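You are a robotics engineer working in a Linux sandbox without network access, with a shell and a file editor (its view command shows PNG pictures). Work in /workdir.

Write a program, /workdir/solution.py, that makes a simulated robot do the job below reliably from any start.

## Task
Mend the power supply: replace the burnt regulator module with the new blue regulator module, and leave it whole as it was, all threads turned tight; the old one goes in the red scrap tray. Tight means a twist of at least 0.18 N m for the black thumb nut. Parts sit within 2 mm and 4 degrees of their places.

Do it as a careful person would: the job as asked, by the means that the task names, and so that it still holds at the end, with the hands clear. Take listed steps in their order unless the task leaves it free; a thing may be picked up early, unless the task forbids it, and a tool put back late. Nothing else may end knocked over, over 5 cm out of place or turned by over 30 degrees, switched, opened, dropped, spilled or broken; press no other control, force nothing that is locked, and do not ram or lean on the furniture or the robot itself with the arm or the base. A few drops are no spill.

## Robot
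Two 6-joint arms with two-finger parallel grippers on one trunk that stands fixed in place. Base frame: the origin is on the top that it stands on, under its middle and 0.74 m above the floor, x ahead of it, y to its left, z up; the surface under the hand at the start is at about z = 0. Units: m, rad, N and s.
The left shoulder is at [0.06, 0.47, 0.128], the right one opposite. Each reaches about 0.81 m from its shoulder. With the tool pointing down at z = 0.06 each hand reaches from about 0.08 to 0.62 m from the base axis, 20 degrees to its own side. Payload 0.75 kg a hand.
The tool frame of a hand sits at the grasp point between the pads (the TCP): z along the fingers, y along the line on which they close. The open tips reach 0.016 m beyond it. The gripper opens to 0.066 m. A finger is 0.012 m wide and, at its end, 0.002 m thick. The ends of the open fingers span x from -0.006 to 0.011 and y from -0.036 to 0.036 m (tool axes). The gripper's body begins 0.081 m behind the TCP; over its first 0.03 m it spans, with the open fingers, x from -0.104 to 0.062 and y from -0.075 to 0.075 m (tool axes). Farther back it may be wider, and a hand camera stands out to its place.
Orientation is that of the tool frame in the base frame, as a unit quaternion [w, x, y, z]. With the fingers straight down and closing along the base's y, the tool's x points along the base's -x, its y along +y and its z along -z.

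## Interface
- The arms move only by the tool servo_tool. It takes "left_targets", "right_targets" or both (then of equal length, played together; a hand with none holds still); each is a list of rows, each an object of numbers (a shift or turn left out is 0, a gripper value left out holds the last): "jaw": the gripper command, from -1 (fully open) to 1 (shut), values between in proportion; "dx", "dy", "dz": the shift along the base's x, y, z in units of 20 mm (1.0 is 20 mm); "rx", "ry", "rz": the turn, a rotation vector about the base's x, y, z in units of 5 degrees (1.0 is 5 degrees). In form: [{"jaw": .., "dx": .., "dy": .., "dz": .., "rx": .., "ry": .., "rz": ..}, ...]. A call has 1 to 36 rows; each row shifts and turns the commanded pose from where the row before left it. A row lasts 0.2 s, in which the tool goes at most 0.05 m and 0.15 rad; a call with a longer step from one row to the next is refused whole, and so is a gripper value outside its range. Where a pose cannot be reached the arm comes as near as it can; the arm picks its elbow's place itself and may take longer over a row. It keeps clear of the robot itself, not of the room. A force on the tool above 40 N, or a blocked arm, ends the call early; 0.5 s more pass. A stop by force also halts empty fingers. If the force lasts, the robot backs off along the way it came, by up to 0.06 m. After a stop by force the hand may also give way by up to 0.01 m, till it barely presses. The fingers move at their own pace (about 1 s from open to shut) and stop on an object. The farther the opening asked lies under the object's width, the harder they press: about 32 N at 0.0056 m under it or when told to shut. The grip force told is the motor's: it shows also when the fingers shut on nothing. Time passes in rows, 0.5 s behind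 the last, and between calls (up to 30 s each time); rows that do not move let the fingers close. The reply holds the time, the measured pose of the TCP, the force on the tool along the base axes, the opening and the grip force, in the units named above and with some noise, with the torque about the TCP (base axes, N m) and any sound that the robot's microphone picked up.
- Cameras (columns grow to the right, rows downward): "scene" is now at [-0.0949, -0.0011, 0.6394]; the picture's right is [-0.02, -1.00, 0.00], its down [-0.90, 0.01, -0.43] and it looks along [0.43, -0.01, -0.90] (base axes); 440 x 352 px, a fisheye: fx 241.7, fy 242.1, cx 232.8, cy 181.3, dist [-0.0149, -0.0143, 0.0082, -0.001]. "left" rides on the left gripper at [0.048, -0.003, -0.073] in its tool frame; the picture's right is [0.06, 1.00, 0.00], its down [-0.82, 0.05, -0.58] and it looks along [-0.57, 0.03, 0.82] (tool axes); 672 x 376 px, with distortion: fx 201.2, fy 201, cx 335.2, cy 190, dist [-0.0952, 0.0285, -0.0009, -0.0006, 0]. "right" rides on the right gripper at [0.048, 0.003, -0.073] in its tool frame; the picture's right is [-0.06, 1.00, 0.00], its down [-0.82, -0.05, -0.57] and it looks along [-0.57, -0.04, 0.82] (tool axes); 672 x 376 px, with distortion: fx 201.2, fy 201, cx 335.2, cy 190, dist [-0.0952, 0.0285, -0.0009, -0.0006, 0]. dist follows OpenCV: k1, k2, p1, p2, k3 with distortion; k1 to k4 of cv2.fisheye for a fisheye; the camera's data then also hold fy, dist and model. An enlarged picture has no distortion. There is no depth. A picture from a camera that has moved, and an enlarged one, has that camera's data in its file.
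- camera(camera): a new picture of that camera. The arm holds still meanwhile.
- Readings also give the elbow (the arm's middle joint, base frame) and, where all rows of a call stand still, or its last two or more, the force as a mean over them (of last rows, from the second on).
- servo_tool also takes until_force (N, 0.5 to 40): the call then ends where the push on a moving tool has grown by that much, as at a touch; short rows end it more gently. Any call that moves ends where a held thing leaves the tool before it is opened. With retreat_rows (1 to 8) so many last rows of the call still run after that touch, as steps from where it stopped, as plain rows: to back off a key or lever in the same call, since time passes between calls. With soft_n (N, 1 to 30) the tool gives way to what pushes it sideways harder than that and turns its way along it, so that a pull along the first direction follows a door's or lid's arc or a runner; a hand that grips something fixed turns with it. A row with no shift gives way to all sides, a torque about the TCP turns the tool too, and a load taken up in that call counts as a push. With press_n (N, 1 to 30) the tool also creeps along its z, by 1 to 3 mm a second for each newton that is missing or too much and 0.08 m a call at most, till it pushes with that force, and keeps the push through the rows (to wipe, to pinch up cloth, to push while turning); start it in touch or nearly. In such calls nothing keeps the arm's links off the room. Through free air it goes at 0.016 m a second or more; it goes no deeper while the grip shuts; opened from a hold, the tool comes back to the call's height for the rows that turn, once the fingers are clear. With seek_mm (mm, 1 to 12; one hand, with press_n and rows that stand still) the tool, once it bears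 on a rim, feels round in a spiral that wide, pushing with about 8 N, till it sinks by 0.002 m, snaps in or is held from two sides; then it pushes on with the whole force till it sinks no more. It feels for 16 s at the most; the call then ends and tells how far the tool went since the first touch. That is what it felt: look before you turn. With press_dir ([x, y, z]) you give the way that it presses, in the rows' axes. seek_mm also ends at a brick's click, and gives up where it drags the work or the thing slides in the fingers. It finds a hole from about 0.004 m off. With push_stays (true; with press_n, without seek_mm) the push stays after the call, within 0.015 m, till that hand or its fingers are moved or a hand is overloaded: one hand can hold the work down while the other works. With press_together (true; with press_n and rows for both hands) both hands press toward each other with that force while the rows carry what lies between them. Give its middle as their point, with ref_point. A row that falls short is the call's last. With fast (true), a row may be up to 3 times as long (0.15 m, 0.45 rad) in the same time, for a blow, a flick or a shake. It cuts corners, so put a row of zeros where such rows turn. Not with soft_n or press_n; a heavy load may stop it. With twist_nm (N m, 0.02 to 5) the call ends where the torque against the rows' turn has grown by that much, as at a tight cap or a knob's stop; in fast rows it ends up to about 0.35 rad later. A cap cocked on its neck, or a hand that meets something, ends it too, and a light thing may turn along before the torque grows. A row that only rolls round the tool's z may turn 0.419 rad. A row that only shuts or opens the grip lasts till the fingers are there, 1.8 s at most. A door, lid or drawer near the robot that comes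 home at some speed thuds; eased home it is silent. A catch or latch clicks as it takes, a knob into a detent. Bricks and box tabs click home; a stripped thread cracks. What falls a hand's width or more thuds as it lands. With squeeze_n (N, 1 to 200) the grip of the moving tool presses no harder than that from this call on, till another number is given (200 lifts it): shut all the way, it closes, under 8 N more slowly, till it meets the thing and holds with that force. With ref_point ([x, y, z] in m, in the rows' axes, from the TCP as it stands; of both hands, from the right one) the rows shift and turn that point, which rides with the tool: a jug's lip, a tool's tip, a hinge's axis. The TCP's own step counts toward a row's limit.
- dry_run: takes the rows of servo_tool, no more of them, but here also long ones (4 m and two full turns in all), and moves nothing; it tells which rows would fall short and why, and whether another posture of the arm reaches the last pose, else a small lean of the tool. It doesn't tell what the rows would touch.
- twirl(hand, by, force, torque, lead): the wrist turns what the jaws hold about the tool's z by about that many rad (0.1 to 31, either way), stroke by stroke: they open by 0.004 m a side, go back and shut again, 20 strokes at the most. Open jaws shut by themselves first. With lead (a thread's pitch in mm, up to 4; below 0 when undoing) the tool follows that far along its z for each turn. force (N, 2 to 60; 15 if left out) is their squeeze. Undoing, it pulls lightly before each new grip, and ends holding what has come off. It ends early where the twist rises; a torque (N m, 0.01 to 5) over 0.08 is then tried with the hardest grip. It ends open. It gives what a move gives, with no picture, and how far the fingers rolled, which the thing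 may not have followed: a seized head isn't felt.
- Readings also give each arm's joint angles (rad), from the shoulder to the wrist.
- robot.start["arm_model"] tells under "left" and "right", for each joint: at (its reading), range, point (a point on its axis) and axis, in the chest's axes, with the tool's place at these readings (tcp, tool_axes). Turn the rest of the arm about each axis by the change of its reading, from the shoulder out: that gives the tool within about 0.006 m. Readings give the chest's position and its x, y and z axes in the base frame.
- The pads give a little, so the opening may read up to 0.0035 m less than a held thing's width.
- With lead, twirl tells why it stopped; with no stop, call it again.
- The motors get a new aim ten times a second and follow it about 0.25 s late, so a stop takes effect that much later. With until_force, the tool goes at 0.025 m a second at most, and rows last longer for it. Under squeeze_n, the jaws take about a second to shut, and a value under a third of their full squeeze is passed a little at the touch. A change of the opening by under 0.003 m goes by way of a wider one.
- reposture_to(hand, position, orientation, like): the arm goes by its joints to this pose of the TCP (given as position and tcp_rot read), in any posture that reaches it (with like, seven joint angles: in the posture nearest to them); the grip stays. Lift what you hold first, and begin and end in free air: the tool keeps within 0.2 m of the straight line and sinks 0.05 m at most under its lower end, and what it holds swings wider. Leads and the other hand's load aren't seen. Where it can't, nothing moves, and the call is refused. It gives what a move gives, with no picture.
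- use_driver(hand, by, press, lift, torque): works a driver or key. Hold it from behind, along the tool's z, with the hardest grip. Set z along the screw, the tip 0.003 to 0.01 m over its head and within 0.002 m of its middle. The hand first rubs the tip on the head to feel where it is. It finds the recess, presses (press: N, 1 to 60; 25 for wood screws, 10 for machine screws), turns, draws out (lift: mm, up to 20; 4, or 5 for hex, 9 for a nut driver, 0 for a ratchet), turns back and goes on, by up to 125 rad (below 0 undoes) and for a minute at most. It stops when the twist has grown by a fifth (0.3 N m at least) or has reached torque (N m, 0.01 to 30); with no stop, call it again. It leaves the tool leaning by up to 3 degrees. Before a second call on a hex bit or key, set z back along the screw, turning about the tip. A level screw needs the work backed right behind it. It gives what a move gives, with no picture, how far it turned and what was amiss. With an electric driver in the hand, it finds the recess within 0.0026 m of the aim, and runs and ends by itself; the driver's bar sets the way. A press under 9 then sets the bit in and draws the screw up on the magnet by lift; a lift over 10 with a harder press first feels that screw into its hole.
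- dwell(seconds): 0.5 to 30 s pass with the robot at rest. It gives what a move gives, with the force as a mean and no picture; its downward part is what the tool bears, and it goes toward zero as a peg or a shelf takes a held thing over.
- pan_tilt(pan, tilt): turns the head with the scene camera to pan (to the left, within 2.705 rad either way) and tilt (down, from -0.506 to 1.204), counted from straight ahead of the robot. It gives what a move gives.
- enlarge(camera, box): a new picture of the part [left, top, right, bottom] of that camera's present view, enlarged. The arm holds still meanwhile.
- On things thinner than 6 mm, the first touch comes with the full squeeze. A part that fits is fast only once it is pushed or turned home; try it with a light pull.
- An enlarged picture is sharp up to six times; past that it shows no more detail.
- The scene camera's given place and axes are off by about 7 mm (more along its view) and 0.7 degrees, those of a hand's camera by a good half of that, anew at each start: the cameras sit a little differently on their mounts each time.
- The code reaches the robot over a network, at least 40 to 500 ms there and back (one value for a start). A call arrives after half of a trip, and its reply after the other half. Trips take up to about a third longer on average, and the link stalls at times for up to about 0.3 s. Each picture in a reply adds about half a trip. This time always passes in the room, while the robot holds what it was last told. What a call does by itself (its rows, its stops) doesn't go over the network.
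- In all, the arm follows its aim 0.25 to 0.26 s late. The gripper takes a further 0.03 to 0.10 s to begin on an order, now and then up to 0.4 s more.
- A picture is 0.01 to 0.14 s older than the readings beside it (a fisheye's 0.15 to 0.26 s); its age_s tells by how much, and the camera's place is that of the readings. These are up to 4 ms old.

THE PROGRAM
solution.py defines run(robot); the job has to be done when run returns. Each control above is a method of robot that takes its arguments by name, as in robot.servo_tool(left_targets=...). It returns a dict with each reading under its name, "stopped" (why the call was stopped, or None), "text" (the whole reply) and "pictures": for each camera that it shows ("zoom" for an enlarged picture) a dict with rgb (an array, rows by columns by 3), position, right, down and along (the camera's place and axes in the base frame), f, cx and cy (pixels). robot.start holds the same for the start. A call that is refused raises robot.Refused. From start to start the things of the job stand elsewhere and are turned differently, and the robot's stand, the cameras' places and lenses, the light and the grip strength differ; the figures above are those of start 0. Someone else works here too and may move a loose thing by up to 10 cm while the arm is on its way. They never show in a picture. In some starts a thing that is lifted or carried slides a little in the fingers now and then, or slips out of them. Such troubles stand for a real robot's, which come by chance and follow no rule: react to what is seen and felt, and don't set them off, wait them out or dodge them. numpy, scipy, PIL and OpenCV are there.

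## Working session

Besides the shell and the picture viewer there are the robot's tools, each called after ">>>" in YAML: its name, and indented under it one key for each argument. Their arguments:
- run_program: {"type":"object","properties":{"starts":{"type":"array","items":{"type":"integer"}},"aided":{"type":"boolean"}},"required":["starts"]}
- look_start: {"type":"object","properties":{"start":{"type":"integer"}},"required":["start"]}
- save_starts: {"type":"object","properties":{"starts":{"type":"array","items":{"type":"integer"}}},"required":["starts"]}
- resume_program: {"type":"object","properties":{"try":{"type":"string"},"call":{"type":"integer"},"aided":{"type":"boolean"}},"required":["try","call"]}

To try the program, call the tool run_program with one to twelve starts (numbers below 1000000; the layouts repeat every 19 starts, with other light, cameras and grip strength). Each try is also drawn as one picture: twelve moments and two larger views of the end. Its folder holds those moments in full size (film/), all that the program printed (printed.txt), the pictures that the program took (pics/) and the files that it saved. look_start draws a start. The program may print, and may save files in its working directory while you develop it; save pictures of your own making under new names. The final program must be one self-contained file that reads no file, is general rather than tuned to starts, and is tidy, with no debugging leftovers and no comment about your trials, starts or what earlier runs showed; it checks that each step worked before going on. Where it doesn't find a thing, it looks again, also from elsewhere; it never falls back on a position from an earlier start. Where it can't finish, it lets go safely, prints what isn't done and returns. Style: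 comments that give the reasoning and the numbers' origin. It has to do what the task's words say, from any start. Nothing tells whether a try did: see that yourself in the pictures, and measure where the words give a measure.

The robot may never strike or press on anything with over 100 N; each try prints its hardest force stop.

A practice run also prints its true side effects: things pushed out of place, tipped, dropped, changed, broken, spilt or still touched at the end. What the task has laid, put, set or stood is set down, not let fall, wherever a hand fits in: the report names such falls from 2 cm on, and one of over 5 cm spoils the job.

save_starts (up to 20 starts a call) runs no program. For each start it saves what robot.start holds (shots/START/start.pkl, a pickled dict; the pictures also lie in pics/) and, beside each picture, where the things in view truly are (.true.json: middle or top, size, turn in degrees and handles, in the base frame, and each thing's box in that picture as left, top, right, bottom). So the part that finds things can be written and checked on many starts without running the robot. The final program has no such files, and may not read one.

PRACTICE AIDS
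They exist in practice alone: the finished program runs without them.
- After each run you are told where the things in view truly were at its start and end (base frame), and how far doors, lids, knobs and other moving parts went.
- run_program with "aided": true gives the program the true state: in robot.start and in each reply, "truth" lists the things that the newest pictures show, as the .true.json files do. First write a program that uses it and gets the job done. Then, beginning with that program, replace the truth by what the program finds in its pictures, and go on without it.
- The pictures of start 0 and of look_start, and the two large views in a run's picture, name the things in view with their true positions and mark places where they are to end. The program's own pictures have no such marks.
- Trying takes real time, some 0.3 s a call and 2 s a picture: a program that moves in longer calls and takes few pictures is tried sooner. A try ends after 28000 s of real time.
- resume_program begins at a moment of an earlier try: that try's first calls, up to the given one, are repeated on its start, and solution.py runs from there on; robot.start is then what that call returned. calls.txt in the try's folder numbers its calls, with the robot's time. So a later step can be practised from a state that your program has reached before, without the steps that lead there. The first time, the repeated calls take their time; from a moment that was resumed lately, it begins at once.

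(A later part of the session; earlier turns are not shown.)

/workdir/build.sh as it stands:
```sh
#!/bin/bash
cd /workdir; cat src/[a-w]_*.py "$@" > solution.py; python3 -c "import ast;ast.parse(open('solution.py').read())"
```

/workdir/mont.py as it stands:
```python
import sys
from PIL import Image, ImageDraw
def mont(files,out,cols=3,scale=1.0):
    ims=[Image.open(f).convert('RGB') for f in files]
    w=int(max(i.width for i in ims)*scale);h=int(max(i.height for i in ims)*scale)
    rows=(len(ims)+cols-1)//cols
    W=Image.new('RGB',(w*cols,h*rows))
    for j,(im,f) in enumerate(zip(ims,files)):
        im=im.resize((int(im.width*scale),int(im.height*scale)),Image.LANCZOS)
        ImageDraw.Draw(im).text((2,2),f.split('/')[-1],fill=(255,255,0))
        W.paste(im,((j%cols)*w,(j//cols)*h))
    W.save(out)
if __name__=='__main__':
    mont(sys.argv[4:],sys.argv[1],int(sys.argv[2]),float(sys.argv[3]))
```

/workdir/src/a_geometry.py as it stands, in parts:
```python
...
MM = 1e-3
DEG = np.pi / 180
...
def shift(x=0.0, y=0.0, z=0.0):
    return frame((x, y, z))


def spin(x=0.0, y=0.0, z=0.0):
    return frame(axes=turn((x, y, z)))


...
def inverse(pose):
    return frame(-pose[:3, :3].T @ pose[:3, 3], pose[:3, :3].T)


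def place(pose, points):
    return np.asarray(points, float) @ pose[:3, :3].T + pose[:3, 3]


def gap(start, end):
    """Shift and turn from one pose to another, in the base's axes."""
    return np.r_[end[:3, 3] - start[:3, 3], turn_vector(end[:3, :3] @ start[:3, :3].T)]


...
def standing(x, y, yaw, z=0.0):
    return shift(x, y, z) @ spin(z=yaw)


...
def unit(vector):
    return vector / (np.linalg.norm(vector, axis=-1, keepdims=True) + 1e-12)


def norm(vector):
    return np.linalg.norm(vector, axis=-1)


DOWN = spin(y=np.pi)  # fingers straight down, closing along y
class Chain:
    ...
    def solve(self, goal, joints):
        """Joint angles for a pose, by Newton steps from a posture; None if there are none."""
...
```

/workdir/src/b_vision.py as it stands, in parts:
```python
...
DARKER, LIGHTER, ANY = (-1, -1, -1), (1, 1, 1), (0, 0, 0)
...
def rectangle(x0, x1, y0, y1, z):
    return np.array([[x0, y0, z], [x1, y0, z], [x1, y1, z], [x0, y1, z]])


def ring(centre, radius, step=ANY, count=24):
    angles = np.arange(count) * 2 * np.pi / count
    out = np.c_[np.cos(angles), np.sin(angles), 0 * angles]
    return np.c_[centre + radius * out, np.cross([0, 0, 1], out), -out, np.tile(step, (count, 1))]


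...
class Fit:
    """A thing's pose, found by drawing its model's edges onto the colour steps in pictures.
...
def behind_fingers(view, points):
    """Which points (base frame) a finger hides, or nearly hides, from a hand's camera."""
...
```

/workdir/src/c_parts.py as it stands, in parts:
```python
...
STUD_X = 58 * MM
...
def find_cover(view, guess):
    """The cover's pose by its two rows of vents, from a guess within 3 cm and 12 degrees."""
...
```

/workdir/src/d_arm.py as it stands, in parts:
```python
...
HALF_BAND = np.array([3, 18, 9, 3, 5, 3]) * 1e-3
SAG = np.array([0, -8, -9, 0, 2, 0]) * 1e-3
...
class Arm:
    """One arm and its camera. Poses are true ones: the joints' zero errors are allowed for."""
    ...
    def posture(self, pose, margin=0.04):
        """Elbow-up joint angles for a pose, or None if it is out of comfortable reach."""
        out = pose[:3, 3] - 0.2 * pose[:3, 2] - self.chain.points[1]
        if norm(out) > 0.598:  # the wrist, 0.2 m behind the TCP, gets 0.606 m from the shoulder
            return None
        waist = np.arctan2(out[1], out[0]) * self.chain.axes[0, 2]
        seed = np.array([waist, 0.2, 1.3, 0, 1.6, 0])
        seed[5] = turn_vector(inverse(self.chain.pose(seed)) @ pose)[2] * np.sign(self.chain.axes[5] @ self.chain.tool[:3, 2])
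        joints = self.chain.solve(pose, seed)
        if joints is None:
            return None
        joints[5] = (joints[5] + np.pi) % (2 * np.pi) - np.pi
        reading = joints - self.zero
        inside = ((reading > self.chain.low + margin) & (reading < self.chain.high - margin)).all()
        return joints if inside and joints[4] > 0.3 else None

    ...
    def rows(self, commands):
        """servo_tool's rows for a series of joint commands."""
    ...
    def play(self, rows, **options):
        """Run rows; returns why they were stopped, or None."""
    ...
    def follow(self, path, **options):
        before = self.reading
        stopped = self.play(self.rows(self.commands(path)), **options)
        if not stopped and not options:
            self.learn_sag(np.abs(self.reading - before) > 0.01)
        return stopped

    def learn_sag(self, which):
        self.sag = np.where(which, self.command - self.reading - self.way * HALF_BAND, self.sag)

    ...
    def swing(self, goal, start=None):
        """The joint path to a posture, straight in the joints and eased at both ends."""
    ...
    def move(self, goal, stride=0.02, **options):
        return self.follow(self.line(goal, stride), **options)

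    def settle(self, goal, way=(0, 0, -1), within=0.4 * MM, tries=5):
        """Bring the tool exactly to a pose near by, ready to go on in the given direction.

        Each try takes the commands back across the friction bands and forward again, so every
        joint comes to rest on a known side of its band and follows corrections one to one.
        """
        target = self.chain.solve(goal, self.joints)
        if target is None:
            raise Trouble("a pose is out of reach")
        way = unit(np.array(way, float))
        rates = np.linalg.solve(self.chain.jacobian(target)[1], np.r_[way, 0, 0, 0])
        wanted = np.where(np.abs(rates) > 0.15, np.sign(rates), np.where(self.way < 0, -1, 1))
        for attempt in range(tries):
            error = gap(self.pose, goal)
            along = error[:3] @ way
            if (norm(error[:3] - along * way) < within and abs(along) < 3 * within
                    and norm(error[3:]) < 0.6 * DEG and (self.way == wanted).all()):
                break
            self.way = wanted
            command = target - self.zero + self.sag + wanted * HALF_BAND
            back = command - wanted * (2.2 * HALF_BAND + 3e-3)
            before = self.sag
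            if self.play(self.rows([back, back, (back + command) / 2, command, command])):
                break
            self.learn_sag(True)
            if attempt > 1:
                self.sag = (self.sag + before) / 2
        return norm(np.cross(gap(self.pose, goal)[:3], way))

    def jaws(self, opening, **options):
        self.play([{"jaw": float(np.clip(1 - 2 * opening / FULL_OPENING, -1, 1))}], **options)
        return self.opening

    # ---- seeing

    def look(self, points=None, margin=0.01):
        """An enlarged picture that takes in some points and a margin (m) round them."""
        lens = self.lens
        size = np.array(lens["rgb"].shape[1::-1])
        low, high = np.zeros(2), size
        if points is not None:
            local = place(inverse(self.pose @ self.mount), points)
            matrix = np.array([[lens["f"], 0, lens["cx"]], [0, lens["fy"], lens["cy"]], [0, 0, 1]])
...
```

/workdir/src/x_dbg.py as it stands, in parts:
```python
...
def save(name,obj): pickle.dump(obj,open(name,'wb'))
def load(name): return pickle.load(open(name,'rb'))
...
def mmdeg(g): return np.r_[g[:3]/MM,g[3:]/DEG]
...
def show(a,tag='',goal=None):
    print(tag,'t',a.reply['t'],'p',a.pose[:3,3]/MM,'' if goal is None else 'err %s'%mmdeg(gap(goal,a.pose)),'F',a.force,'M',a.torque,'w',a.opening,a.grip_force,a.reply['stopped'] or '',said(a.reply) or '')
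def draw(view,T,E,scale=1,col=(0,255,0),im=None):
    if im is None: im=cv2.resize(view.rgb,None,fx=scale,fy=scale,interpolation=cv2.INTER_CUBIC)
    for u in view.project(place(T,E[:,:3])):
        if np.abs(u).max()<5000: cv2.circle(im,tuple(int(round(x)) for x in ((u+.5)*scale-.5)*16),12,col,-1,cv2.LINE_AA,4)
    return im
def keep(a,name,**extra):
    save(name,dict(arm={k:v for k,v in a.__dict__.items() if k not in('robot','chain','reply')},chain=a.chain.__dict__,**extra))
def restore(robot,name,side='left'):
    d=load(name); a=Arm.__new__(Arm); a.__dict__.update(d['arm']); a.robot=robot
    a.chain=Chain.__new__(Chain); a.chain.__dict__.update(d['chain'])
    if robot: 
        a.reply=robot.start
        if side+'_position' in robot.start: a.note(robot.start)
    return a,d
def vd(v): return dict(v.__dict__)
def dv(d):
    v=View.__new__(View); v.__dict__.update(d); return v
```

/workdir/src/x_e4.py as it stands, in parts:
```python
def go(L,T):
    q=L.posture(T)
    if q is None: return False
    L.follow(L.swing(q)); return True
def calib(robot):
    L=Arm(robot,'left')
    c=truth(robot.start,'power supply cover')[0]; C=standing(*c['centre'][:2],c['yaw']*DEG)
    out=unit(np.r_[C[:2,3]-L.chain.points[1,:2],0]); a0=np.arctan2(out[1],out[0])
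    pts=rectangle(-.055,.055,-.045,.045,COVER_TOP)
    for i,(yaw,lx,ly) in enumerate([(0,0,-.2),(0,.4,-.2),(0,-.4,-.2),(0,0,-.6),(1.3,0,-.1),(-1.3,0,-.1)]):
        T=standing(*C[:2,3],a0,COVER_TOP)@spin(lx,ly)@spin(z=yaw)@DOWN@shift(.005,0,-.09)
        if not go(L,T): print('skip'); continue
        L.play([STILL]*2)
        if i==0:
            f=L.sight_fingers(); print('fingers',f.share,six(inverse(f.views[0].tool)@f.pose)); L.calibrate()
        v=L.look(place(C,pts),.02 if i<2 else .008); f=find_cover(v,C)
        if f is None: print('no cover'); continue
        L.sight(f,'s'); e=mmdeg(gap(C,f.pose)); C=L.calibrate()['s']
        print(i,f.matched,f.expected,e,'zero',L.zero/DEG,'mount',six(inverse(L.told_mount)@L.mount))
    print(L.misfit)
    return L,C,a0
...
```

View /workdir/v/m.png

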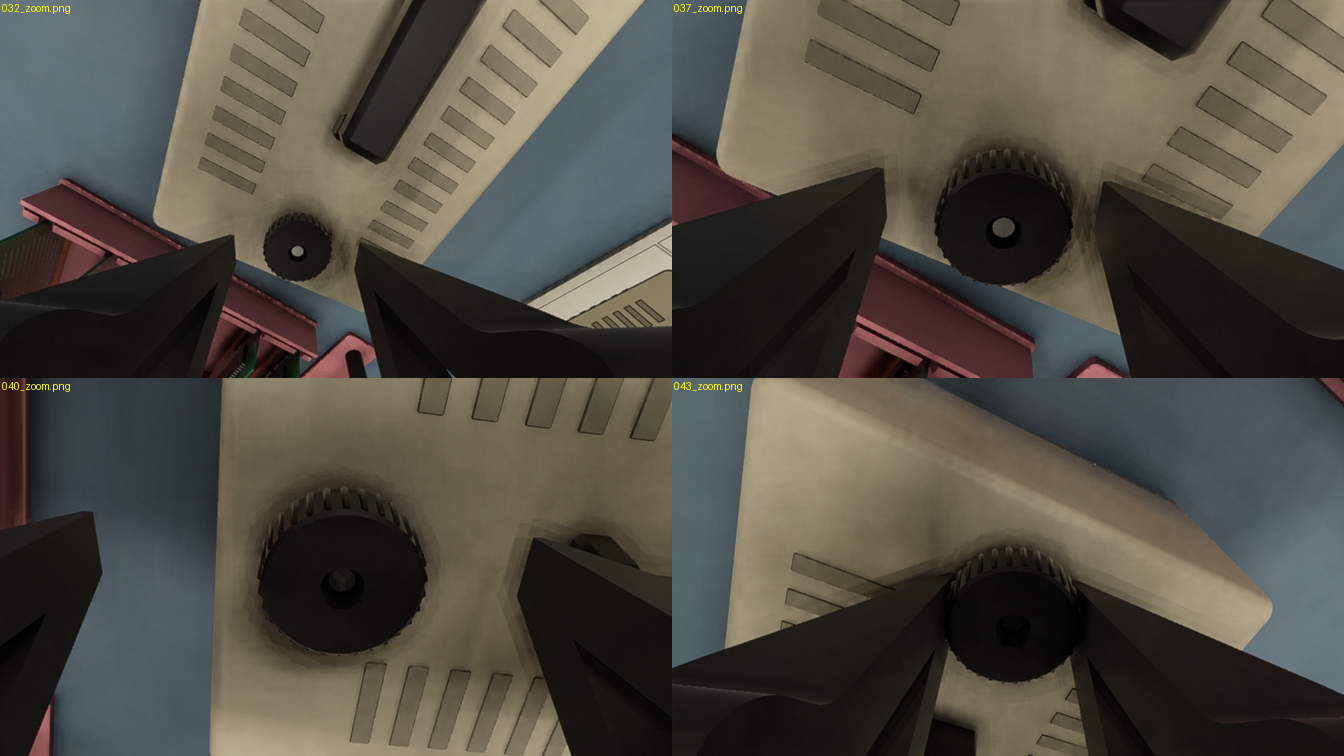

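```bash
cd /workdir; cat > src/x_e5.py <<'EOF'
def run(robot):
    L=Arm(robot,'left')
    T=standing(.33,.03,-1.0,.13)@DOWN
    L.follow(L.swing(L.posture(T)))
    way=np.array([1,1,-1,1,1,1]); 
    def variant(k,c):
        back=c-way*(2.2*HALF_BAND+3e-3); roll=np.array([0,0,0,0,0,.04])
        if k==0: return [back,back,(back+c)/2,c,c]
        if k==1: return [back,back]+[back+(c-back)*s for s in(.4,.7,.85,.95,1)]+[c]
        if k==2: return [back,back]+[back+(c-back)*s-roll*r for s,r in((.4,4),(.7,3),(.9,2),(1,1),(1,0))]+[c]
        if k==3: return [c-roll*2,c-roll,c]
    for k in range(4):
        E=[]
        for i in range(14):
            G=shift(x=max(0,i-3)*.3*MM)@T if i<9 else shift(x=1.5*MM,y=(i-8)*.3*MM)@T
            c=L.chain.solve(G,L.joints)+SAG+way*HALF_BAND
            L.play(L.rows(variant(k,c))); E.append(mmdeg(gap(G,L.pose)))
        E=np.array(E); print('variant',k,'mean',E.mean(0)); print((E-E.mean(0))[:,:3].T)
EOF
./build.sh src/x_dbg.py src/x_e5.py
```

```text
(no output)
```

>>> run_program:
  starts: [8]

```text
start 8: the program ran to its end; ended at 114 s after 57 calls; force stops 0; side effects: none; picture: runs/008_start8/film.png
truly, at the start (base frame, m): power supply chassis middle [0.324, 0.06, 0.042], turned -80.0 degrees; power supply cover middle [0.324, 0.06, 0.053], turned -80.0 degrees; blue regulator module middle [0.199, 0.243, 0.01], turned -176.0 degrees; black thumb nut middle [0.314, 0.117, 0.079], turned -80.0 degrees; black thumb nut middle [0.333, 0.003, 0.079], turned -80.0 degrees; red scrap tray top [0.4, 0.259, 0.004], turned 128.0 degrees; holding bar middle [0.34, -0.423, 0.018], turned -90.0 degrees; pink bar rest middle [0.34, -0.423, 0.007], turned -90.0 degrees; red scrap tray middle [0.4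, 0.259, 0.014], turned -52.0 degrees; pink module holder middle [0.285, 0.265, 0.011], turned -90.0 degrees; computer leaflet middle [0.614, -0.298, 0.133], turned -90.0 degrees; power supply leaflet middle [0.638, 0.165, 0.133], turned -99.0 degrees; green blade fuse middle [0.452, -0.172, 0.024], turned -90.0 degrees; program card middle [0.394, -0.127, 0.044], turned -90.0 degrees; sound card middle [0.362, -0.127, 0.044], turned -90.0 degrees; processor card middle [0.33, -0.127, 0.044], turned -90.0 degrees
truly, at the end (base frame, m): power supply chassis middle [0.324, 0.06, 0.042], turned -80.0 degrees; power supply cover middle [0.324, 0.06, 0.053], turned -80.0 degrees; blue regulator module middle [0.199, 0.243, 0.01], turned -176.0 degrees; black thumb nut middle [0.314, 0.117, 0.079], turned -80.0 degrees; black thumb nut middle [0.333, 0.003, 0.079], turned -80.0 degrees; red scrap tray top [0.4, 0.259, 0.004], turned 128.0 degrees; processor card middle [0.33, -0.127, 0.044], turned -90.0 degrees; sound card middle [0.362, -0.127, 0.044], turned -90.0 degrees; serial card middle [0.298, -0.127, 0.044], turned -90.0 degrees; spacer sleeve middle [0.452, -0.078, 0.046], turned 90.0 degrees; program card middle [0.394, -0.127, 0.044], turned -90.0 degrees; video card middle [0.266, -0.127, 0.044], turned -90.0 degrees; pink card holder middle [0.315, -0.127, 0.018], turned -90.0 degrees; memory card middle [0.234, -0.127, 0.044], turned -90.0 degrees; holding bar middle [0.34, -0.423, 0.018], turned -90.0 degrees; spacer sleeve middle [0.452, -0.124, 0.046], turned 90.0 degrees
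variant 0 mean [-0.45 -0.65 -0.81 -0.27  0.33 -0.06]
[[ 0.65 -0.15  0.35  0.05 -0.05 -0.75 -0.55 -0.65 -0.55 -0.05  0.85  0.05  0.05  0.75]
 [ 0.75  0.35 -0.05  0.55  0.15  0.35  0.15  0.15 -0.85 -0.35 -0.45 -0.85 -0.15  0.25]
 [ 0.51 -0.49  0.21 -1.99  0.81  0.61  0.71 -0.19 -0.49  0.01  0.51 -1.29  0.71  0.41]]
variant 1 mean [-0.33 -1.2  -1.13 -0.23  0.26 -0.09]
[[-0.37  0.33  0.13  0.43  0.13 -0.87 -0.37  0.03 -0.27  0.43 -0.07  0.23  0.13  0.13]
 [-0.3   0.    0.4   0.3  -0.   -0.4   0.1   0.2  -0.   -0.4  -0.1  -0.2  -0.1   0.5 ]
 [ 0.43  0.53  0.43 -0.87  0.23  0.23 -0.37 -0.17  0.43 -0.07 -0.77  0.93 -0.87 -0.07]]
variant 2 mean [-0.01 -1.73 -0.86 -0.18  0.21 -0.1 ]
[[ 0.11 -0.29 -0.39 -0.29  0.11  0.61  0.41 -0.39  0.61 -0.19 -0.09  0.01  0.51 -0.69]
 [ 1.43  0.83  0.73  0.03 -0.37  0.43 -0.27 -0.27 -1.07  0.13 -0.07 -0.07 -1.17 -0.27]
 [-0.74  0.46 -0.14 -0.34  0.16 -0.44  0.06 -0.64  0.26  0.16 -0.54 -0.04  0.86  0.86]]
variant 3 mean [-1.46 -3.9  -1.67  0.04  0.36 -0.44]
[[ 0.16  0.16  0.26 -0.14 -0.34 -0.64 -0.44 -0.54 -0.54  0.26  0.36  0.66  0.26  0.46]
 [ 0.8   0.5   0.1   0.7   0.6   0.5   0.1   0.1  -0.3  -0.4  -0.6  -0.7  -0.8  -0.6 ]
 [ 1.17  1.07  0.57  0.37  0.37  0.37  0.97  0.97  0.67  0.57  0.27 -2.03 -2.53 -2.83]]
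```

```bash
cd /workdir; python3 - <<'EOF'
s=open('src/d_arm.py').read()
a=s.index("        for attempt in range(tries):"); b=s.index("    def jaws")
s=s[:a]+'''        for attempt in range(tries):
            error = gap(self.pose, goal)
            along = error[:3] @ way
            if (norm(error[:3] - along * way) < within * (1 + attempt / 8) and abs(along) < 3 * within
                    and norm(error[3:]) < 0.6 * DEG and (self.way == wanted).all()):
                break
            self.way = wanted
            command = target - self.zero + self.sag + wanted * HALF_BAND
            back = wanted * (2.1 * HALF_BAND + 3e-3)
            before = self.sag
            if self.play(self.rows([command - part * back for part in (1, 1, 0.6, 0.3, 0.15, 0.05, 0, 0)])):
                break
            self.learn_sag(True)
            self.sag = before + (0.8 if attempt == 0 else 0.5) * (self.sag - before)  # each try scatters by 0.4 mm
        return norm(np.cross(gap(self.pose, goal)[:3], way))

    def roll_rows(self, angle, stride=0.4):
        """Rows that turn the last joint alone, by an angle about the tool's z."""
        pose = self.chain.pose(self.command)
        count = int(abs(angle) / stride) + 1
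        step = pose[:3, 2] * angle / count / (5 * DEG)
        self.command = self.command + np.r_[np.zeros(5), angle * self.roll_sign]
        self.way = np.r_[self.way[:5], np.sign(angle * self.roll_sign)]
        return [dict(zip(("rx", "ry", "rz"), map(float, step))) for _ in range(count)]

    @property
    def roll_sign(self):
        return np.sign(self.chain.axes[5] @ self.chain.tool[:3, 2])

'''+s[b:]
s=s.replace("tries=5","tries=8").replace("[2] * np.sign(self.chain.axes[5] @ self.chain.tool[:3, 2])","[2] * self.roll_sign")
open('src/d_arm.py','w').write(s)
s=open('src/x_e4.py').read()
s=s[:s.index('def run')].replace("print(i,f.matched","0 and print(i,f.matched").replace("print(L.misfit)","print(np.abs(L.misfit).max())")
open('src/x_cal.py','w').write(s)
EOF
cat > src/x_e6.py <<'EOF'
def nut_fit(v,guess):
    E=np.vstack([ring((0,0,0),12.2*MM,DARKER,40),ring((0,0,0),3*MM,ANY,16)])
    return Fit([v],guess,lambda v,p:E[~behind_fingers(v,place(p,E[:,:3]))],(2*MM,MM,.5*MM),(.01,.01,.01,1e-4,1e-4,1e-4))
def run(robot):
    L,C,a0=calib(robot)
    L.jaws(.036)
    N=C@shift(STUD_X)
    T=standing(*N[:2,3],a0,.076+.016)@DOWN
    q=L.posture(T); T=T@spin(z=2.85-(q[5]-L.zero[5])*L.roll_sign)
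    go(L,shift(z=.03)@T); show(L,'over',shift(z=.03)@T); print(L.reading)
    L.settle(shift(z=.018)@T); show(L,'settle',shift(z=.018)@T)
    v=L.look(place(C,rectangle(-.0,.07,-.04,.04,.073))); f=find_cover(v,C); print(f and mmdeg(gap(C,f.pose)))
    L.move(T,.005); show(L,'down',T)
    L.settle(T); show(L,'settle',T)
    keep(L,'s1.pkl',C=C,a0=a0); V=[]
    for k in range(8):
        V.append(vd(L.look(place(N,rectangle(-.02,.02,-.02,.02,.08)))))
        L.jaws(0,squeeze_n=25); show(L,'shut',T)
        if k==0:
            for i in range(5):
                L.play(L.roll_rows(-.08)); show(L,'   r',T)
            L.play(L.roll_rows(-5.3))
        else: L.play(L.roll_rows(-5.7))
        show(L,'rolled',T)
        L.jaws(.034); L.play(L.roll_rows(5.7)); 
        T=shift(z=.001)@T
        L.settle(T); show(L,'settle',T)
    V.append(vd(L.look(place(N,rectangle(-.02,.02,-.02,.02,.08)))))
    keep(L,'s2.pkl',C=C,a0=a0,V=V,T=T)
EOF
./build.sh src/x_dbg.py src/x_cal.py src/x_e6.py
```

```text
(no output)
```

>>> run_program:
  starts: [8]
  aided: true

```text
start 8: the program ran to its end; ended at 169 s after 88 calls; force stops 0; side effects: none; picture: runs/009_start8/film.png
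truly, at the start (base frame, m): power supply chassis middle [0.324, 0.06, 0.042], turned -80.0 degrees; power supply cover middle [0.324, 0.06, 0.053], turned -80.0 degrees; blue regulator module middle [0.199, 0.243, 0.01], turned -176.0 degrees; black thumb nut middle [0.314, 0.117, 0.079], turned -80.0 degrees; black thumb nut middle [0.333, 0.003, 0.079], turned -80.0 degrees; red scrap tray top [0.4, 0.259, 0.004], turned 128.0 degrees; holding bar middle [0.34, -0.423, 0.018], turned -90.0 degrees; pink bar rest middle [0.34, -0.423, 0.007], turned -90.0 degrees; red scrap tray middle [0.4, 0.259, 0.014], turned -52.0 degrees; pink module holder middle [0.285, 0.265, 0.011], turned -90.0 degrees; computer leaflet middle [0.614, -0.298, 0.133], turned -90.0 degrees; power supply leaflet middle [0.638, 0.165, 0.133], turned -99.0 degrees; green blade fuse middle [0.452, -0.172, 0.024], turned -90.0 degrees; program card middle [0.394, -0.127, 0.044], turned -90.0 degrees; sound card middle [0.362, -0.127, 0.044], turned -90.0 degrees; processor card middle [0.33, -0.127, 0.044], turned -90.0 degrees
truly, at the end (base frame, m): power supply chassis middle [0.324, 0.06, 0.042], turned -80.0 degrees; power supply cover middle [0.324, 0.06, 0.053], turned -80.0 degrees; blue regulator module middle [0.199, 0.243, 0.01], turned -176.0 degrees; black thumb nut middle [0.314, 0.117, 0.079], turned -80.0 degrees; black thumb nut middle [0.333, 0.003, 0.085], turned 120.0 degrees; red scrap tray top [0.4, 0.259, 0.004], turned 128.0 degrees; processor card middle [0.33, -0.127, 0.044], turned -90.0 degrees; sound card middle [0.362, -0.127, 0.044], turned -90.0 degrees; serial card middle [0.298, -0.127, 0.044], turned -90.0 degrees; program card middle [0.394, -0.127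, 0.044], turned -90.0 degrees; spacer sleeve middle [0.452, -0.078, 0.046], turned 90.0 degrees; video card middle [0.266, -0.127, 0.044], turned -90.0 degrees; pink card holder middle [0.315, -0.127, 0.018], turned -90.0 degrees; memory card middle [0.234, -0.127, 0.044], turned -90.0 degrees; spacer sleeve middle [0.452, -0.124, 0.046], turned 90.0 degrees; holding bar middle [0.34, -0.423, 0.018], turned -90.0 degrees
 84.9 p [333.04   6.99  93.39] err [-0.18  0.58 -0.61  0.05  0.07 -0.08] F [-3.4  7.9 -1.1] M [-0.26 -0.04 -0.02] w 0.0239 22.4  
rolled t 88.7 p [333.1    6.97  93.79] err [ -0.12   0.56  -0.21   0.64  -0.61 -34.23] F [-4.   8.4  0.5] M [ 0.02 -0.21 -0.07] w 0.0239 22.2  
settle t 98.6 p [333.05   6.39  95.67] err [-0.17 -0.03  0.67 -0.06  0.11  0.09] F [ 1.9 -2.4  2.3] M [ 0.06  0.12 -0.04] w 0.0341 0.2  
shut t 100.5 p [333.06   6.99  95.21] err [-0.16  0.57  0.21  0.2   0.13  0.09] F [-4.2  6.7 -0.2] M [-0.23 -0.02  0.  ] w 0.0237 23.2  
rolled t 104.2 p [333.39   6.36  95.62] err [  0.17  -0.05   0.62   0.15  -0.91 -34.56] F [-1.8  4.5  0.2] M [-0.08 -0.21 -0.04] w 0.0225 19.2  
settle t 111.3 p [333.35   6.18  96.17] err [ 0.13 -0.23  0.17 -0.06  0.11  0.09] F [ 1.5 -2.6  1.4] M [0.12 0.13 0.04] w 0.0334 0.0  
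shut t 113.0 p [333.46   6.58  95.89] err [ 0.24  0.17 -0.11  0.01 -0.04 -0.06] F [-4.5  8.4  0.3] M [-0.22 -0.04  0.  ] w 0.024 22.2  
rolled t 116.7 p [333.29   6.66  96.42] err [  0.07   0.25   0.42   0.15  -0.91 -34.4 ] F [-2.9  5.8  0. ] M [-0.09 -0.26 -0.04] w 0.024 22.1  
settle t 128.8 p [333.47   6.67  97.81] err [ 0.25  0.26  0.81  0.07 -0.19 -0.01] F [-0.7  0.   0.4] M [-0.03 -0.04  0.02] w 0.0343 0.0  
shut t 130.4 p [333.28   6.57  97.52] err [ 0.06  0.16  0.52  0.18 -0.23 -0.15] F [-0.4  1.3  2.5] M [-0.11  0.03 -0.04] w 0.0243 23.3  
rolled t 134.2 p [333.11   6.75  97.86] err [ -0.11   0.34   0.86   0.41  -0.89 -34.54] F [-4.5  8.7  0. ] M [-0.05 -0.18 -0.04] w 0.0243 22.8  
settle t 141.3 p [333.47   6.37  98.59] err [ 0.25 -0.04  0.59  0.01 -0.04  0.11] F [ 1.  -2.9  2. ] M [ 0.1   0.06 -0.02] w 0.0342 0.1  
shut t 142.9 p [333.47   6.47  98.29] err [ 0.25  0.06  0.29  0.01 -0.04 -0.04] F [-1.1  2.2  3. ] M [-0.11  0.04  0.  ] w 0.0244 22.1  
rolled t 146.7 p [333.3    6.65  98.71] err [  0.08   0.23   0.71   0.06  -1.13 -34.3 ] F [-2.8  7.3 -0.3] M [-0.1  -0.2  -0.01] w 0.0244 22.5  
settle t 153.8 p [333.37   6.17  99.65] err [ 0.15 -0.24  0.65 -0.2   0.04  0.11] F [ 1.1 -1.6  1.5] M [0.09 0.14 0.01] w 0.0341 0.1  
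shut t 155.4 p [333.18   6.57  99.39] err [-0.04  0.15  0.39  0.01 -0.04 -0.15] F [-3.9  8.1  0.8] M [-0.27 -0.02  0.03] w 0.0238 22.8  
rolled t 159.1 p [333.01   7.35  99.74] err [ -0.21   0.93   0.74   0.25  -0.96 -34.45] F [-4.1  7.3 -0.5] M [-0.09 -0.12 -0.01] w 0.0237 22.4  
settle t 168.6 p [333.27   6.76 100.77] err [ 0.05  0.35  0.77 -0.1   0.   -0.04] F [ 0.5 -1.3  1.2] M [0.11 0.16 0.  ] w 0.0336 0.0
```

```bash
cd /workdir; head -32 runs/009_start8/printed.txt | sed 's/p \[[^]]*\]//'; tail -1 runs/009_start8/calls.txt;  python3 mont.py v/m.png 3 .7 $(ls runs/009_start8/pics/*zoom.png | tail -9)
```

```text
fingers 0.9456521739130435 [ 1.35 -0.73 -2.71  0.13  0.08  0.19]
2.1452730100595816
over t 34.9  err [  0.57  -0.82 -10.26   1.96  -0.09   0.28] F [-6.2 10.  -2.3] M [-0.15 -0.06  0.01] w 0.0361 0.1  
[ 1.04  0.73  0.84  0.02  1.58 -2.84]
settle t 41.9  err [-0.41  0.01 -0.05 -0.16  0.15  0.06] F [-2.   3.6  0.5] M [-0.06 -0.01  0.05] w 0.0361 0.0  
[ 0.23 -0.81 -0.06 -0.16  0.3  -0.01]
down t 43.8  err [-0.88  0.28  2.26 -0.16  0.16 -0.19] F [ 1.  -1.5  1.9] M [0.07 0.09 0.01] w 0.0361 0.1  
settle t 50.8  err [ 0.12 -0.22  0.77 -0.06  0.12 -0.08] F [ 1.1 -1.2  2.7] M [ 0.12  0.01 -0.01] w 0.0361 0.1  
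shut t 52.4  err [ 0.01  0.39 -0.51  0.05  0.07 -0.08] F [1.2 0.6 5.8] M [ 0.01  0.2  -0.05] w 0.0239 22.5  
   r t 53.3  err [ 0.02  0.39 -0.49  0.13 -0.05  3.84] F [-3.8  8.1 -0.1] M [-0.2  -0.04 -0.08] w 0.0239 21.8  
   r t 54.3  err [ 0.02  0.39 -0.5   0.17  0.07  8.33] F [-4.   7.6 -0.1] M [-0.3  -0.14 -0.04] w 0.0239 22.1  
   r t 55.3  err [ 0.02  0.39 -0.5   0.17  0.08 13.09] F [-3.9  7.6  1.6] M [-0.2  -0.03 -0.04] w 0.0239 22.3  
   r t 56.2  err [ 0.02  0.29 -0.5   0.16  0.09 17.81] F [-1.4  4.9  3.1] M [-0.18  0.   -0.04] w 0.0239 21.8  
   r t 57.2  err [ 0.02  0.29 -0.5   0.16  0.12 22.02] F [ 3.8 -3.7 11. ] M [ 0.33  0.03 -0.05] w 0.0239 21.8  
rolled t 60.7  err [ -0.05   0.47  -0.15   0.38  -0.62 -34.57] F [-4.5  7.8  0.6] M [-0.12 -0.19 -0.01] w 0.0239 21.8  
settle t 70.2  err [ 0.12  0.18  0.27 -0.14 -0.1  -0.3 ] F [-0.7  1.9 -0.7] M [-0.1   0.01  0.  ] w 0.0342 0.0  
shut t 72.1  err [ 0.12  0.28  0.07 -0.1   0.01 -0.29] F [-2.6  6.5  0.7] M [-0.25  0.02 -0.04] w 0.0239 22.8  
rolled t 75.8  err [  0.36  -0.35   0.41   0.06  -1.12 -34.9 ] F [-4.1  5.4 -0.1] M [-0.14 -0.24 -0.02] w 0.0235 20.3  
settle t 83.3  err [ 0.22 -0.22  0.25 -0.2   0.05  0.07] F [-1.9  3.8  0.5] M [-0.05 -0.01  0.01] w 0.0341 0.0  
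shut t 84.9  err [-0.18  0.58 -0.61  0.05  0.07 -0.08] F [-3.4  7.9 -1.1] M [-0.26 -0.04 -0.02] w 0.0239 22.4  
rolled t 88.7  err [ -0.12   0.56  -0.21   0.64  -0.61 -34.23] F [-4.   8.4  0.5] M [ 0.02 -0.21 -0.07] w 0.0239 22.2  
settle t 98.6  err [-0.17 -0.03  0.67 -0.06  0.11  0.09] F [ 1.9 -2.4  2.3] M [ 0.06  0.12 -0.04] w 0.0341 0.2  
shut t 100.5  err [-0.16  0.57  0.21  0.2   0.13  0.09] F [-4.2  6.7 -0.2] M [-0.23 -0.02  0.  ] w 0.0237 23.2  
rolled t 104.2  err [  0.17  -0.05   0.62   0.15  -0.91 -34.56] F [-1.8  4.5  0.2] M [-0.08 -0.21 -0.04] w 0.0225 19.2  
settle t 111.3  err [ 0.13 -0.23  0.17 -0.06  0.11  0.09] F [ 1.5 -2.6  1.4] M [0.12 0.13 0.04] w 0.0334 0.0  
shut t 113.0  err [ 0.24  0.17 -0.11  0.01 -0.04 -0.06] F [-4.5  8.4  0.3] M [-0.22 -0.04  0.  ] w 0.024 22.2  
rolled t 116.7  err [  0.07   0.25   0.42   0.15  -0.91 -34.4 ] F [-2.9  5.8  0. ] M [-0.09 -0.26 -0.04] w 0.024 22.1  
settle t 128.8  err [ 0.25  0.26  0.81  0.07 -0.19 -0.01] F [-0.7  0.   0.4] M [-0.03 -0.04  0.02] w 0.0343 0.0  
shut t 130.4  err [ 0.06  0.16  0.52  0.18 -0.23 -0.15] F [-0.4  1.3  2.5] M [-0.11  0.03 -0.04] w 0.0243 23.3  
rolled t 134.2  err [ -0.11   0.34   0.86   0.41  -0.89 -34.54] F [-4.5  8.7  0. ] M [-0.05 -0.18 -0.04] w 0.0243 22.8  
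settle t 141.3  err [ 0.25 -0.04  0.59  0.01 -0.04  0.11] F [ 1.  -2.9  2. ] M [ 0.1   0.06 -0.02] w 0.0342 0.1  
shut t 142.9  err [ 0.25  0.06  0.29  0.01 -0.04 -0.04] F [-1.1  2.2  3. ] M [-0.11  0.04  0.  ] w 0.0244 22.1  
88 168.8 s enlarge
```

View /workdir/v/m.png

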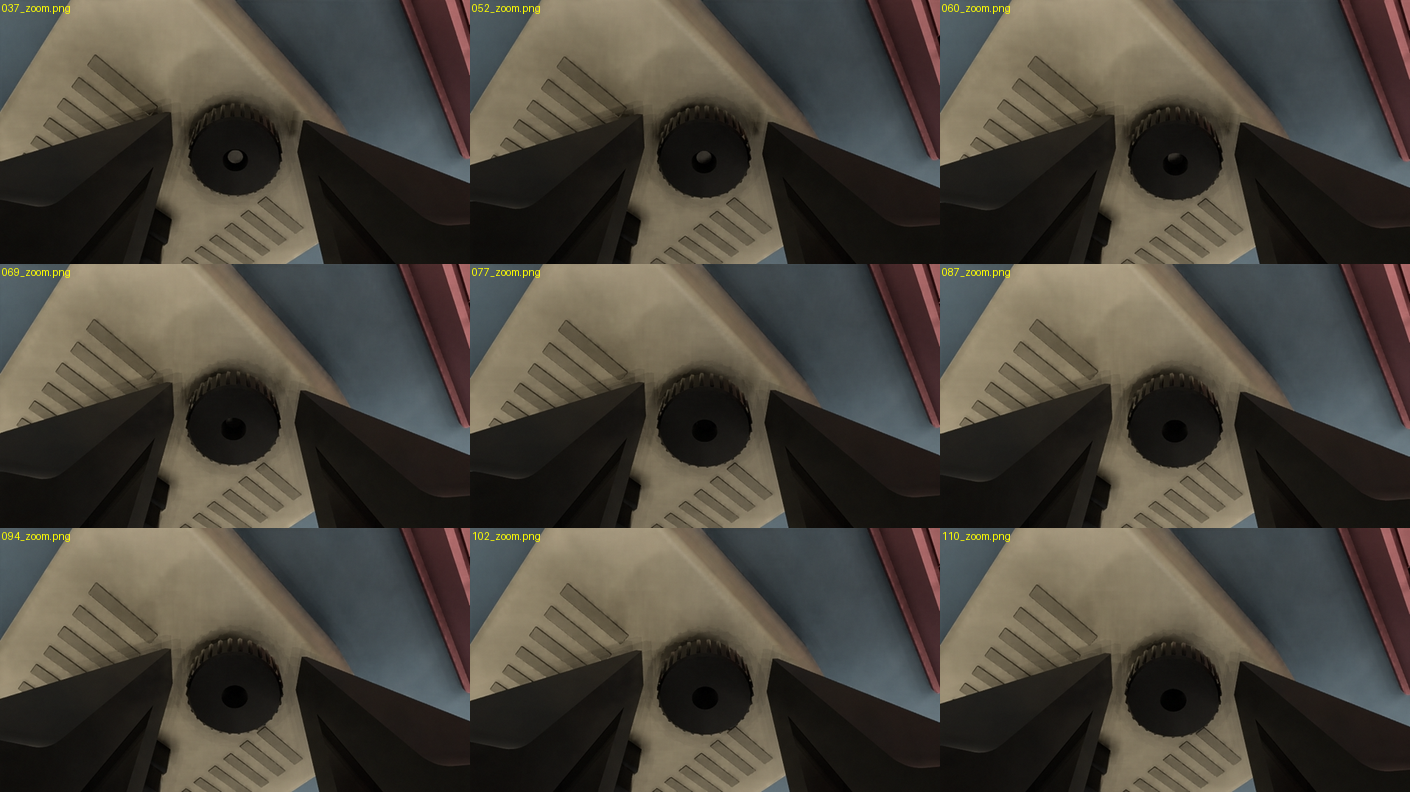

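```bash
cd /workdir; cat > dev.py <<'EOF'
import glob
for f in sorted(glob.glob('/workdir/src/[a-w]_*.py'))+['/workdir/src/x_dbg.py']: exec(compile(open(f).read(),f,'exec'))
def grid(ims,out='m',cols=3,scale=1):
    h=max(i.shape[0] for i in ims);w=max(i.shape[1] for i in ims);rows=(len(ims)+cols-1)//cols
    W=np.zeros((h*rows,w*cols,3),np.uint8)
    for j,i in enumerate(ims):
        if i.ndim==2: i=np.dstack([i]*3)
        W[j//cols*h:j//cols*h+i.shape[0],j%cols*w:j%cols*w+i.shape[1]]=i
    if scale!=1: W=cv2.resize(W,None,fx=scale,fy=scale,interpolation=cv2.INTER_AREA if scale<1 else cv2.INTER_CUBIC)
    Image.fromarray(W).save('/workdir/v/'+out+'.png')
def gam(im,g=.55): return (255*(im/255.)**g).astype(np.uint8)
EOF
cat > t6.py <<'EOF'
from dev import *
d=load('runs/009_start8/s2.pkl'); C=d['C']; ims=[]
E=ring((0,0,0),12.3*MM,DARKER,48)
for k,v in enumerate(d['V']):
    v=dv(v); fc=Fit([v],C,cover_edges,(1.5*MM,MM,.5*MM),(.01,.01,.002,.003,.003,.003))
    G=fc.pose@shift(STUD_X,0,.086+min(k*.001,.006))
    def model(v,p):
        far=(place(p,E[:,:3])-p[:3,3])@unit(p[:3,3]-v.eye)>.001
        return np.vstack([E[far],ring((0,0,0),3.1*MM,DARKER,16)])
    f=Fit([v],G,model,(2*MM,MM,.5*MM),(1e-5,1e-5,.01,1e-5,1e-5,1e-5))
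    print(k,mmdeg(gap(C,fc.pose)),(inverse(fc.pose)@f.pose)[:3,3]/MM,f.share)
    if k in(0,8): ims.append(draw(v,f.pose,model(v,f.pose),2)[200:650,400:1000]); 
grid([gam(i) for i in ims],cols=2)
EOF
python3 t6.py
```

```text
0 [ 0.2  -0.51 -0.04 -0.02  0.08 -0.11] [58.   -0.   84.64] 0.6486486486486487
1 [ 0.39 -0.63 -0.05  0.    0.05 -0.09] [58.   -0.   85.32] 0.6486486486486487
2 [ 0.37 -0.47  0.01  0.02  0.06 -0.09] [58.    0.   86.05] 0.5945945945945946
3 [ 0.33 -0.76 -0.14 -0.    0.08 -0.08] [58.    0.   86.81] 0.6486486486486487
4 [ 0.26 -0.72 -0.09 -0.02  0.09 -0.08] [58.    0.   87.64] 0.5405405405405406
5 [ 0.33 -0.49 -0.05 -0.01  0.07 -0.08] [58.    0.   88.49] 0.5135135135135135
6 [ 0.47 -0.77 -0.1  -0.    0.07 -0.08] [58.   -0.   89.32] 0.5675675675675675
7 [ 0.31 -0.78  0.03 -0.02  0.06 -0.08] [58.   -0.   90.25] 0.5675675675675675
8 [ 0.48 -0.52  0.03 -0.    0.05 -0.1 ] [58.    0.   90.98] 0.4594594594594595
```

View /workdir/v/m.png

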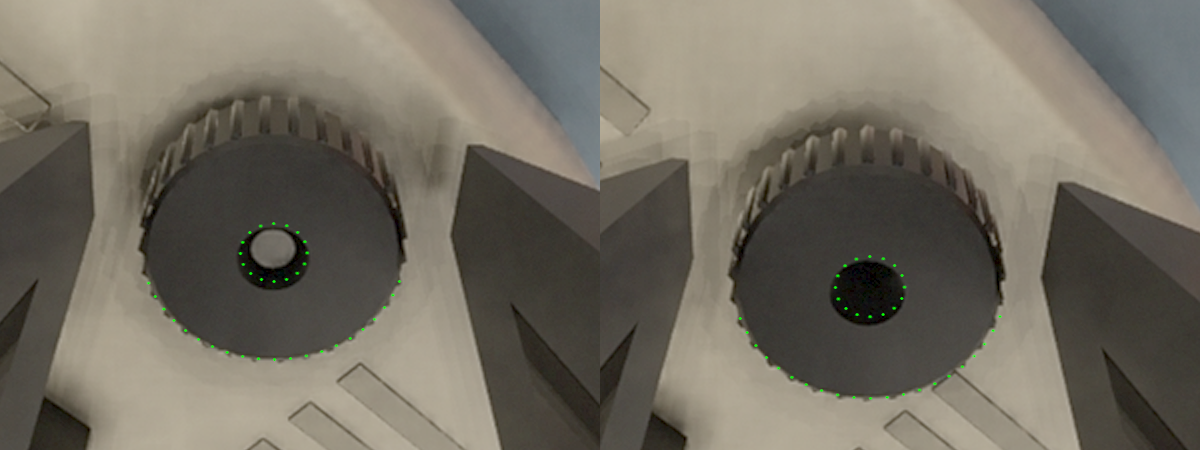

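```bash
cd /workdir; cat > src/x_e7.py <<'EOF'
def nut_z(v,C,z):
    E=ring((0,0,0),12.0*MM,DARKER,48)
    fc=Fit([v],C,cover_edges,(1.5*MM,MM,.5*MM),(.01,.01,.002,.003,.003,.003))
    def model(v,p):
        far=(place(p,E[:,:3])-p[:3,3])@unit(p[:3,3]-v.eye)>.001
        return np.vstack([E[far],ring((0,0,0),3.3*MM,DARKER,16)])
    f=Fit([v],fc.pose@shift(STUD_X,0,z),model,(2*MM,MM,.5*MM),(1e-5,1e-5,.01,1e-5,1e-5,1e-5))
    return (inverse(fc.pose)@f.pose)[2,3],f.share
def run(robot):
    L,d=restore(robot,'/workdir/runs/009_start8/s2.pkl'); C=d['C'];T=d['T'];N=C@shift(STUD_X); z=.0915
    for k in range(6):
        z,s=nut_z(L.look(place(N,rectangle(-.02,.02,-.02,.02,.09))),C,z); print(k,z,s)
        L.jaws(0,squeeze_n=25)
        L.play(L.roll_rows(-5.7))
        show(L,'rolled',T)
        L.jaws(.034); L.play(L.roll_rows(5.7)); 
        T[2,3]=z+.008
        L.settle(T)
    z,s=nut_z(L.look(place(N,rectangle(-.02,.02,-.02,.02,.09))),C,z); print(k,z,s)
    L.jaws(0,squeeze_n=10)
    for k in range(3):
        T=shift(z=.005)@T; L.move(T,.003); show(L,'up',T); L.look(place(N,rectangle(-.02,.02,-.02,.02,.09)))
    keep(L,'s3.pkl',C=C,a0=d['a0'],T=T)
EOF
./build.sh src/x_dbg.py src/x_cal.py src/x_e7.py
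```

```text
(no output)
```

>>> resume_program:
  try: "009_start8"
  call: 88
  aided: true

```text
start 8: the program ran to its end; ended at 276 s after 55 calls; force stops 0; side effects: psu nut is still touched; picture: runs/010_start8/film.png
truly, at the start (base frame, m): power supply chassis middle [0.324, 0.06, 0.042], turned -80.0 degrees; power supply cover middle [0.324, 0.06, 0.053], turned -80.0 degrees; blue regulator module middle [0.199, 0.243, 0.01], turned -176.0 degrees; black thumb nut middle [0.314, 0.117, 0.079], turned -80.0 degrees; black thumb nut middle [0.333, 0.003, 0.079], turned -80.0 degrees; red scrap tray top [0.4, 0.259, 0.004], turned 128.0 degrees; holding bar middle [0.34, -0.423, 0.018], turned -90.0 degrees; pink bar rest middle [0.34, -0.423, 0.007], turned -90.0 degrees; red scrap tray middle [0.4, 0.259, 0.014], turned -52.0 degrees; pink module holder middle [0.285, 0.265, 0.011], turned -90.0 degrees; computer leaflet middle [0.614, -0.298, 0.133], turned -90.0 degrees; power supply leaflet middle [0.638, 0.165, 0.133], turned -99.0 degrees; green blade fuse middle [0.452, -0.172, 0.024], turned -90.0 degrees; program card middle [0.394, -0.127, 0.044], turned -90.0 degrees; sound card middle [0.362, -0.127, 0.044], turned -90.0 degrees; processor card middle [0.33, -0.127, 0.044], turned -90.0 degrees
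truly, at the end (base frame, m): power supply chassis middle [0.324, 0.06, 0.042], turned -80.0 degrees; power supply cover middle [0.324, 0.06, 0.053], turned -80.0 degrees; blue regulator module middle [0.199, 0.243, 0.01], turned -176.0 degrees; black thumb nut middle [0.314, 0.117, 0.079], turned -80.0 degrees; black thumb nut middle [0.331, 0.004, 0.096], turned -125.0 degrees; red scrap tray top [0.4, 0.259, 0.004], turned 128.0 degrees; processor card middle [0.33, -0.127, 0.044], turned -90.0 degrees; sound card middle [0.362, -0.127, 0.044], turned -90.0 degrees; serial card middle [0.298, -0.127, 0.044], turned -90.0 degrees; program card middle [0.394, -0.127, 0.044], turned -90.0 degrees; video card middle [0.266, -0.127, 0.044], turned -90.0 degrees; spacer sleeve middle [0.452, -0.078, 0.046], turned 90.0 degrees; pink card holder middle [0.315, -0.127, 0.018], turned -90.0 degrees; memory card middle [0.234, -0.127, 0.044], turned -90.0 degrees; spacer sleeve middle [0.452, -0.124, 0.046], turned 90.0 degrees; holding bar middle [0.34, -0.423, 0.018], turned -90.0 degrees
0 0.09174877101902758 0.5405405405405406
rolled t 171.6 p [333.51   5.95  99.04] err [  0.29  -0.46  -0.96   0.3   -0.85 -34.12] F [-2.8  7.7 -0.5] M [-0.17 -0.05  0.02] w 0.0225 19.9  
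1 0.09148622994614175 0.5945945945945946
rolled t 184.4 p [333.21   6.65 100.34] err [ -0.01   0.23   0.59   0.3   -0.85 -34.44] F [-4.8  8.6  0.7] M [-0.1  -0.09  0.05] w 0.024 22.4  
2 0.0915488818082233 0.5405405405405406
rolled t 201.5 p [332.98   7.06  98.71] err [ -0.24   0.65  -0.78   0.1   -0.39 -34.38] F [-3.   4.4  0.5] M [ 0.03 -0.07 -0.05] w 0.0242 22.6  
3 0.09157441808863961 0.4864864864864865
rolled t 223.6 p [332.79   7.45 100.1 ] err [ -0.43   1.04   0.55  -0.03  -0.72 -34.3 ] F [-2.5  5.2  0.3] M [-0.15 -0.03  0.  ] w 0.0229 22.1  
4 0.09160790755802811 0.5675675675675675
rolled t 241.0 p [333.     7.25 100.01] err [ -0.22   0.84   0.44   0.08  -0.76 -34.38] F [-3.6  8.   0.6] M [-0.09 -0.11  0.01] w 0.0227 21.4  
5 0.09155475964657309 0.6756756756756757
rolled t 258.8 p [333.08   7.16  98.71] err [ -0.14   0.75  -0.9    0.1   -0.4  -33.97] F [-2.3  5.5 -0.7] M [-0.07  0.01 -0.03] w 0.0242 22.6  
5 0.09162631877060815 0.5945945945945946
up t 272.0 p [332.8    7.15 103.32] err [-0.42  0.74 -1.23  0.27 -0.02 -0.12] F [-5.3  8.7 -1.9] M [-0.12 -0.16 -0.02] w 0.0244 7.8  
up t 273.7 p [334.15   4.39 115.35] err [ 0.93 -2.02  5.79 -0.37 -0.39 -0.16] F [-1.6  1.8 -3.3] M [-0.05 -0.09  0.01] w 0.0244 8.2  
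up t 275.3 p [331.62   7.73 109.33] err [-1.6   1.31 -5.23  0.44  0.41 -0.18] F [ 5.2 -9.6  1.3] M [ 0.03 -0.04  0.02] w 0.0244 8.3
```

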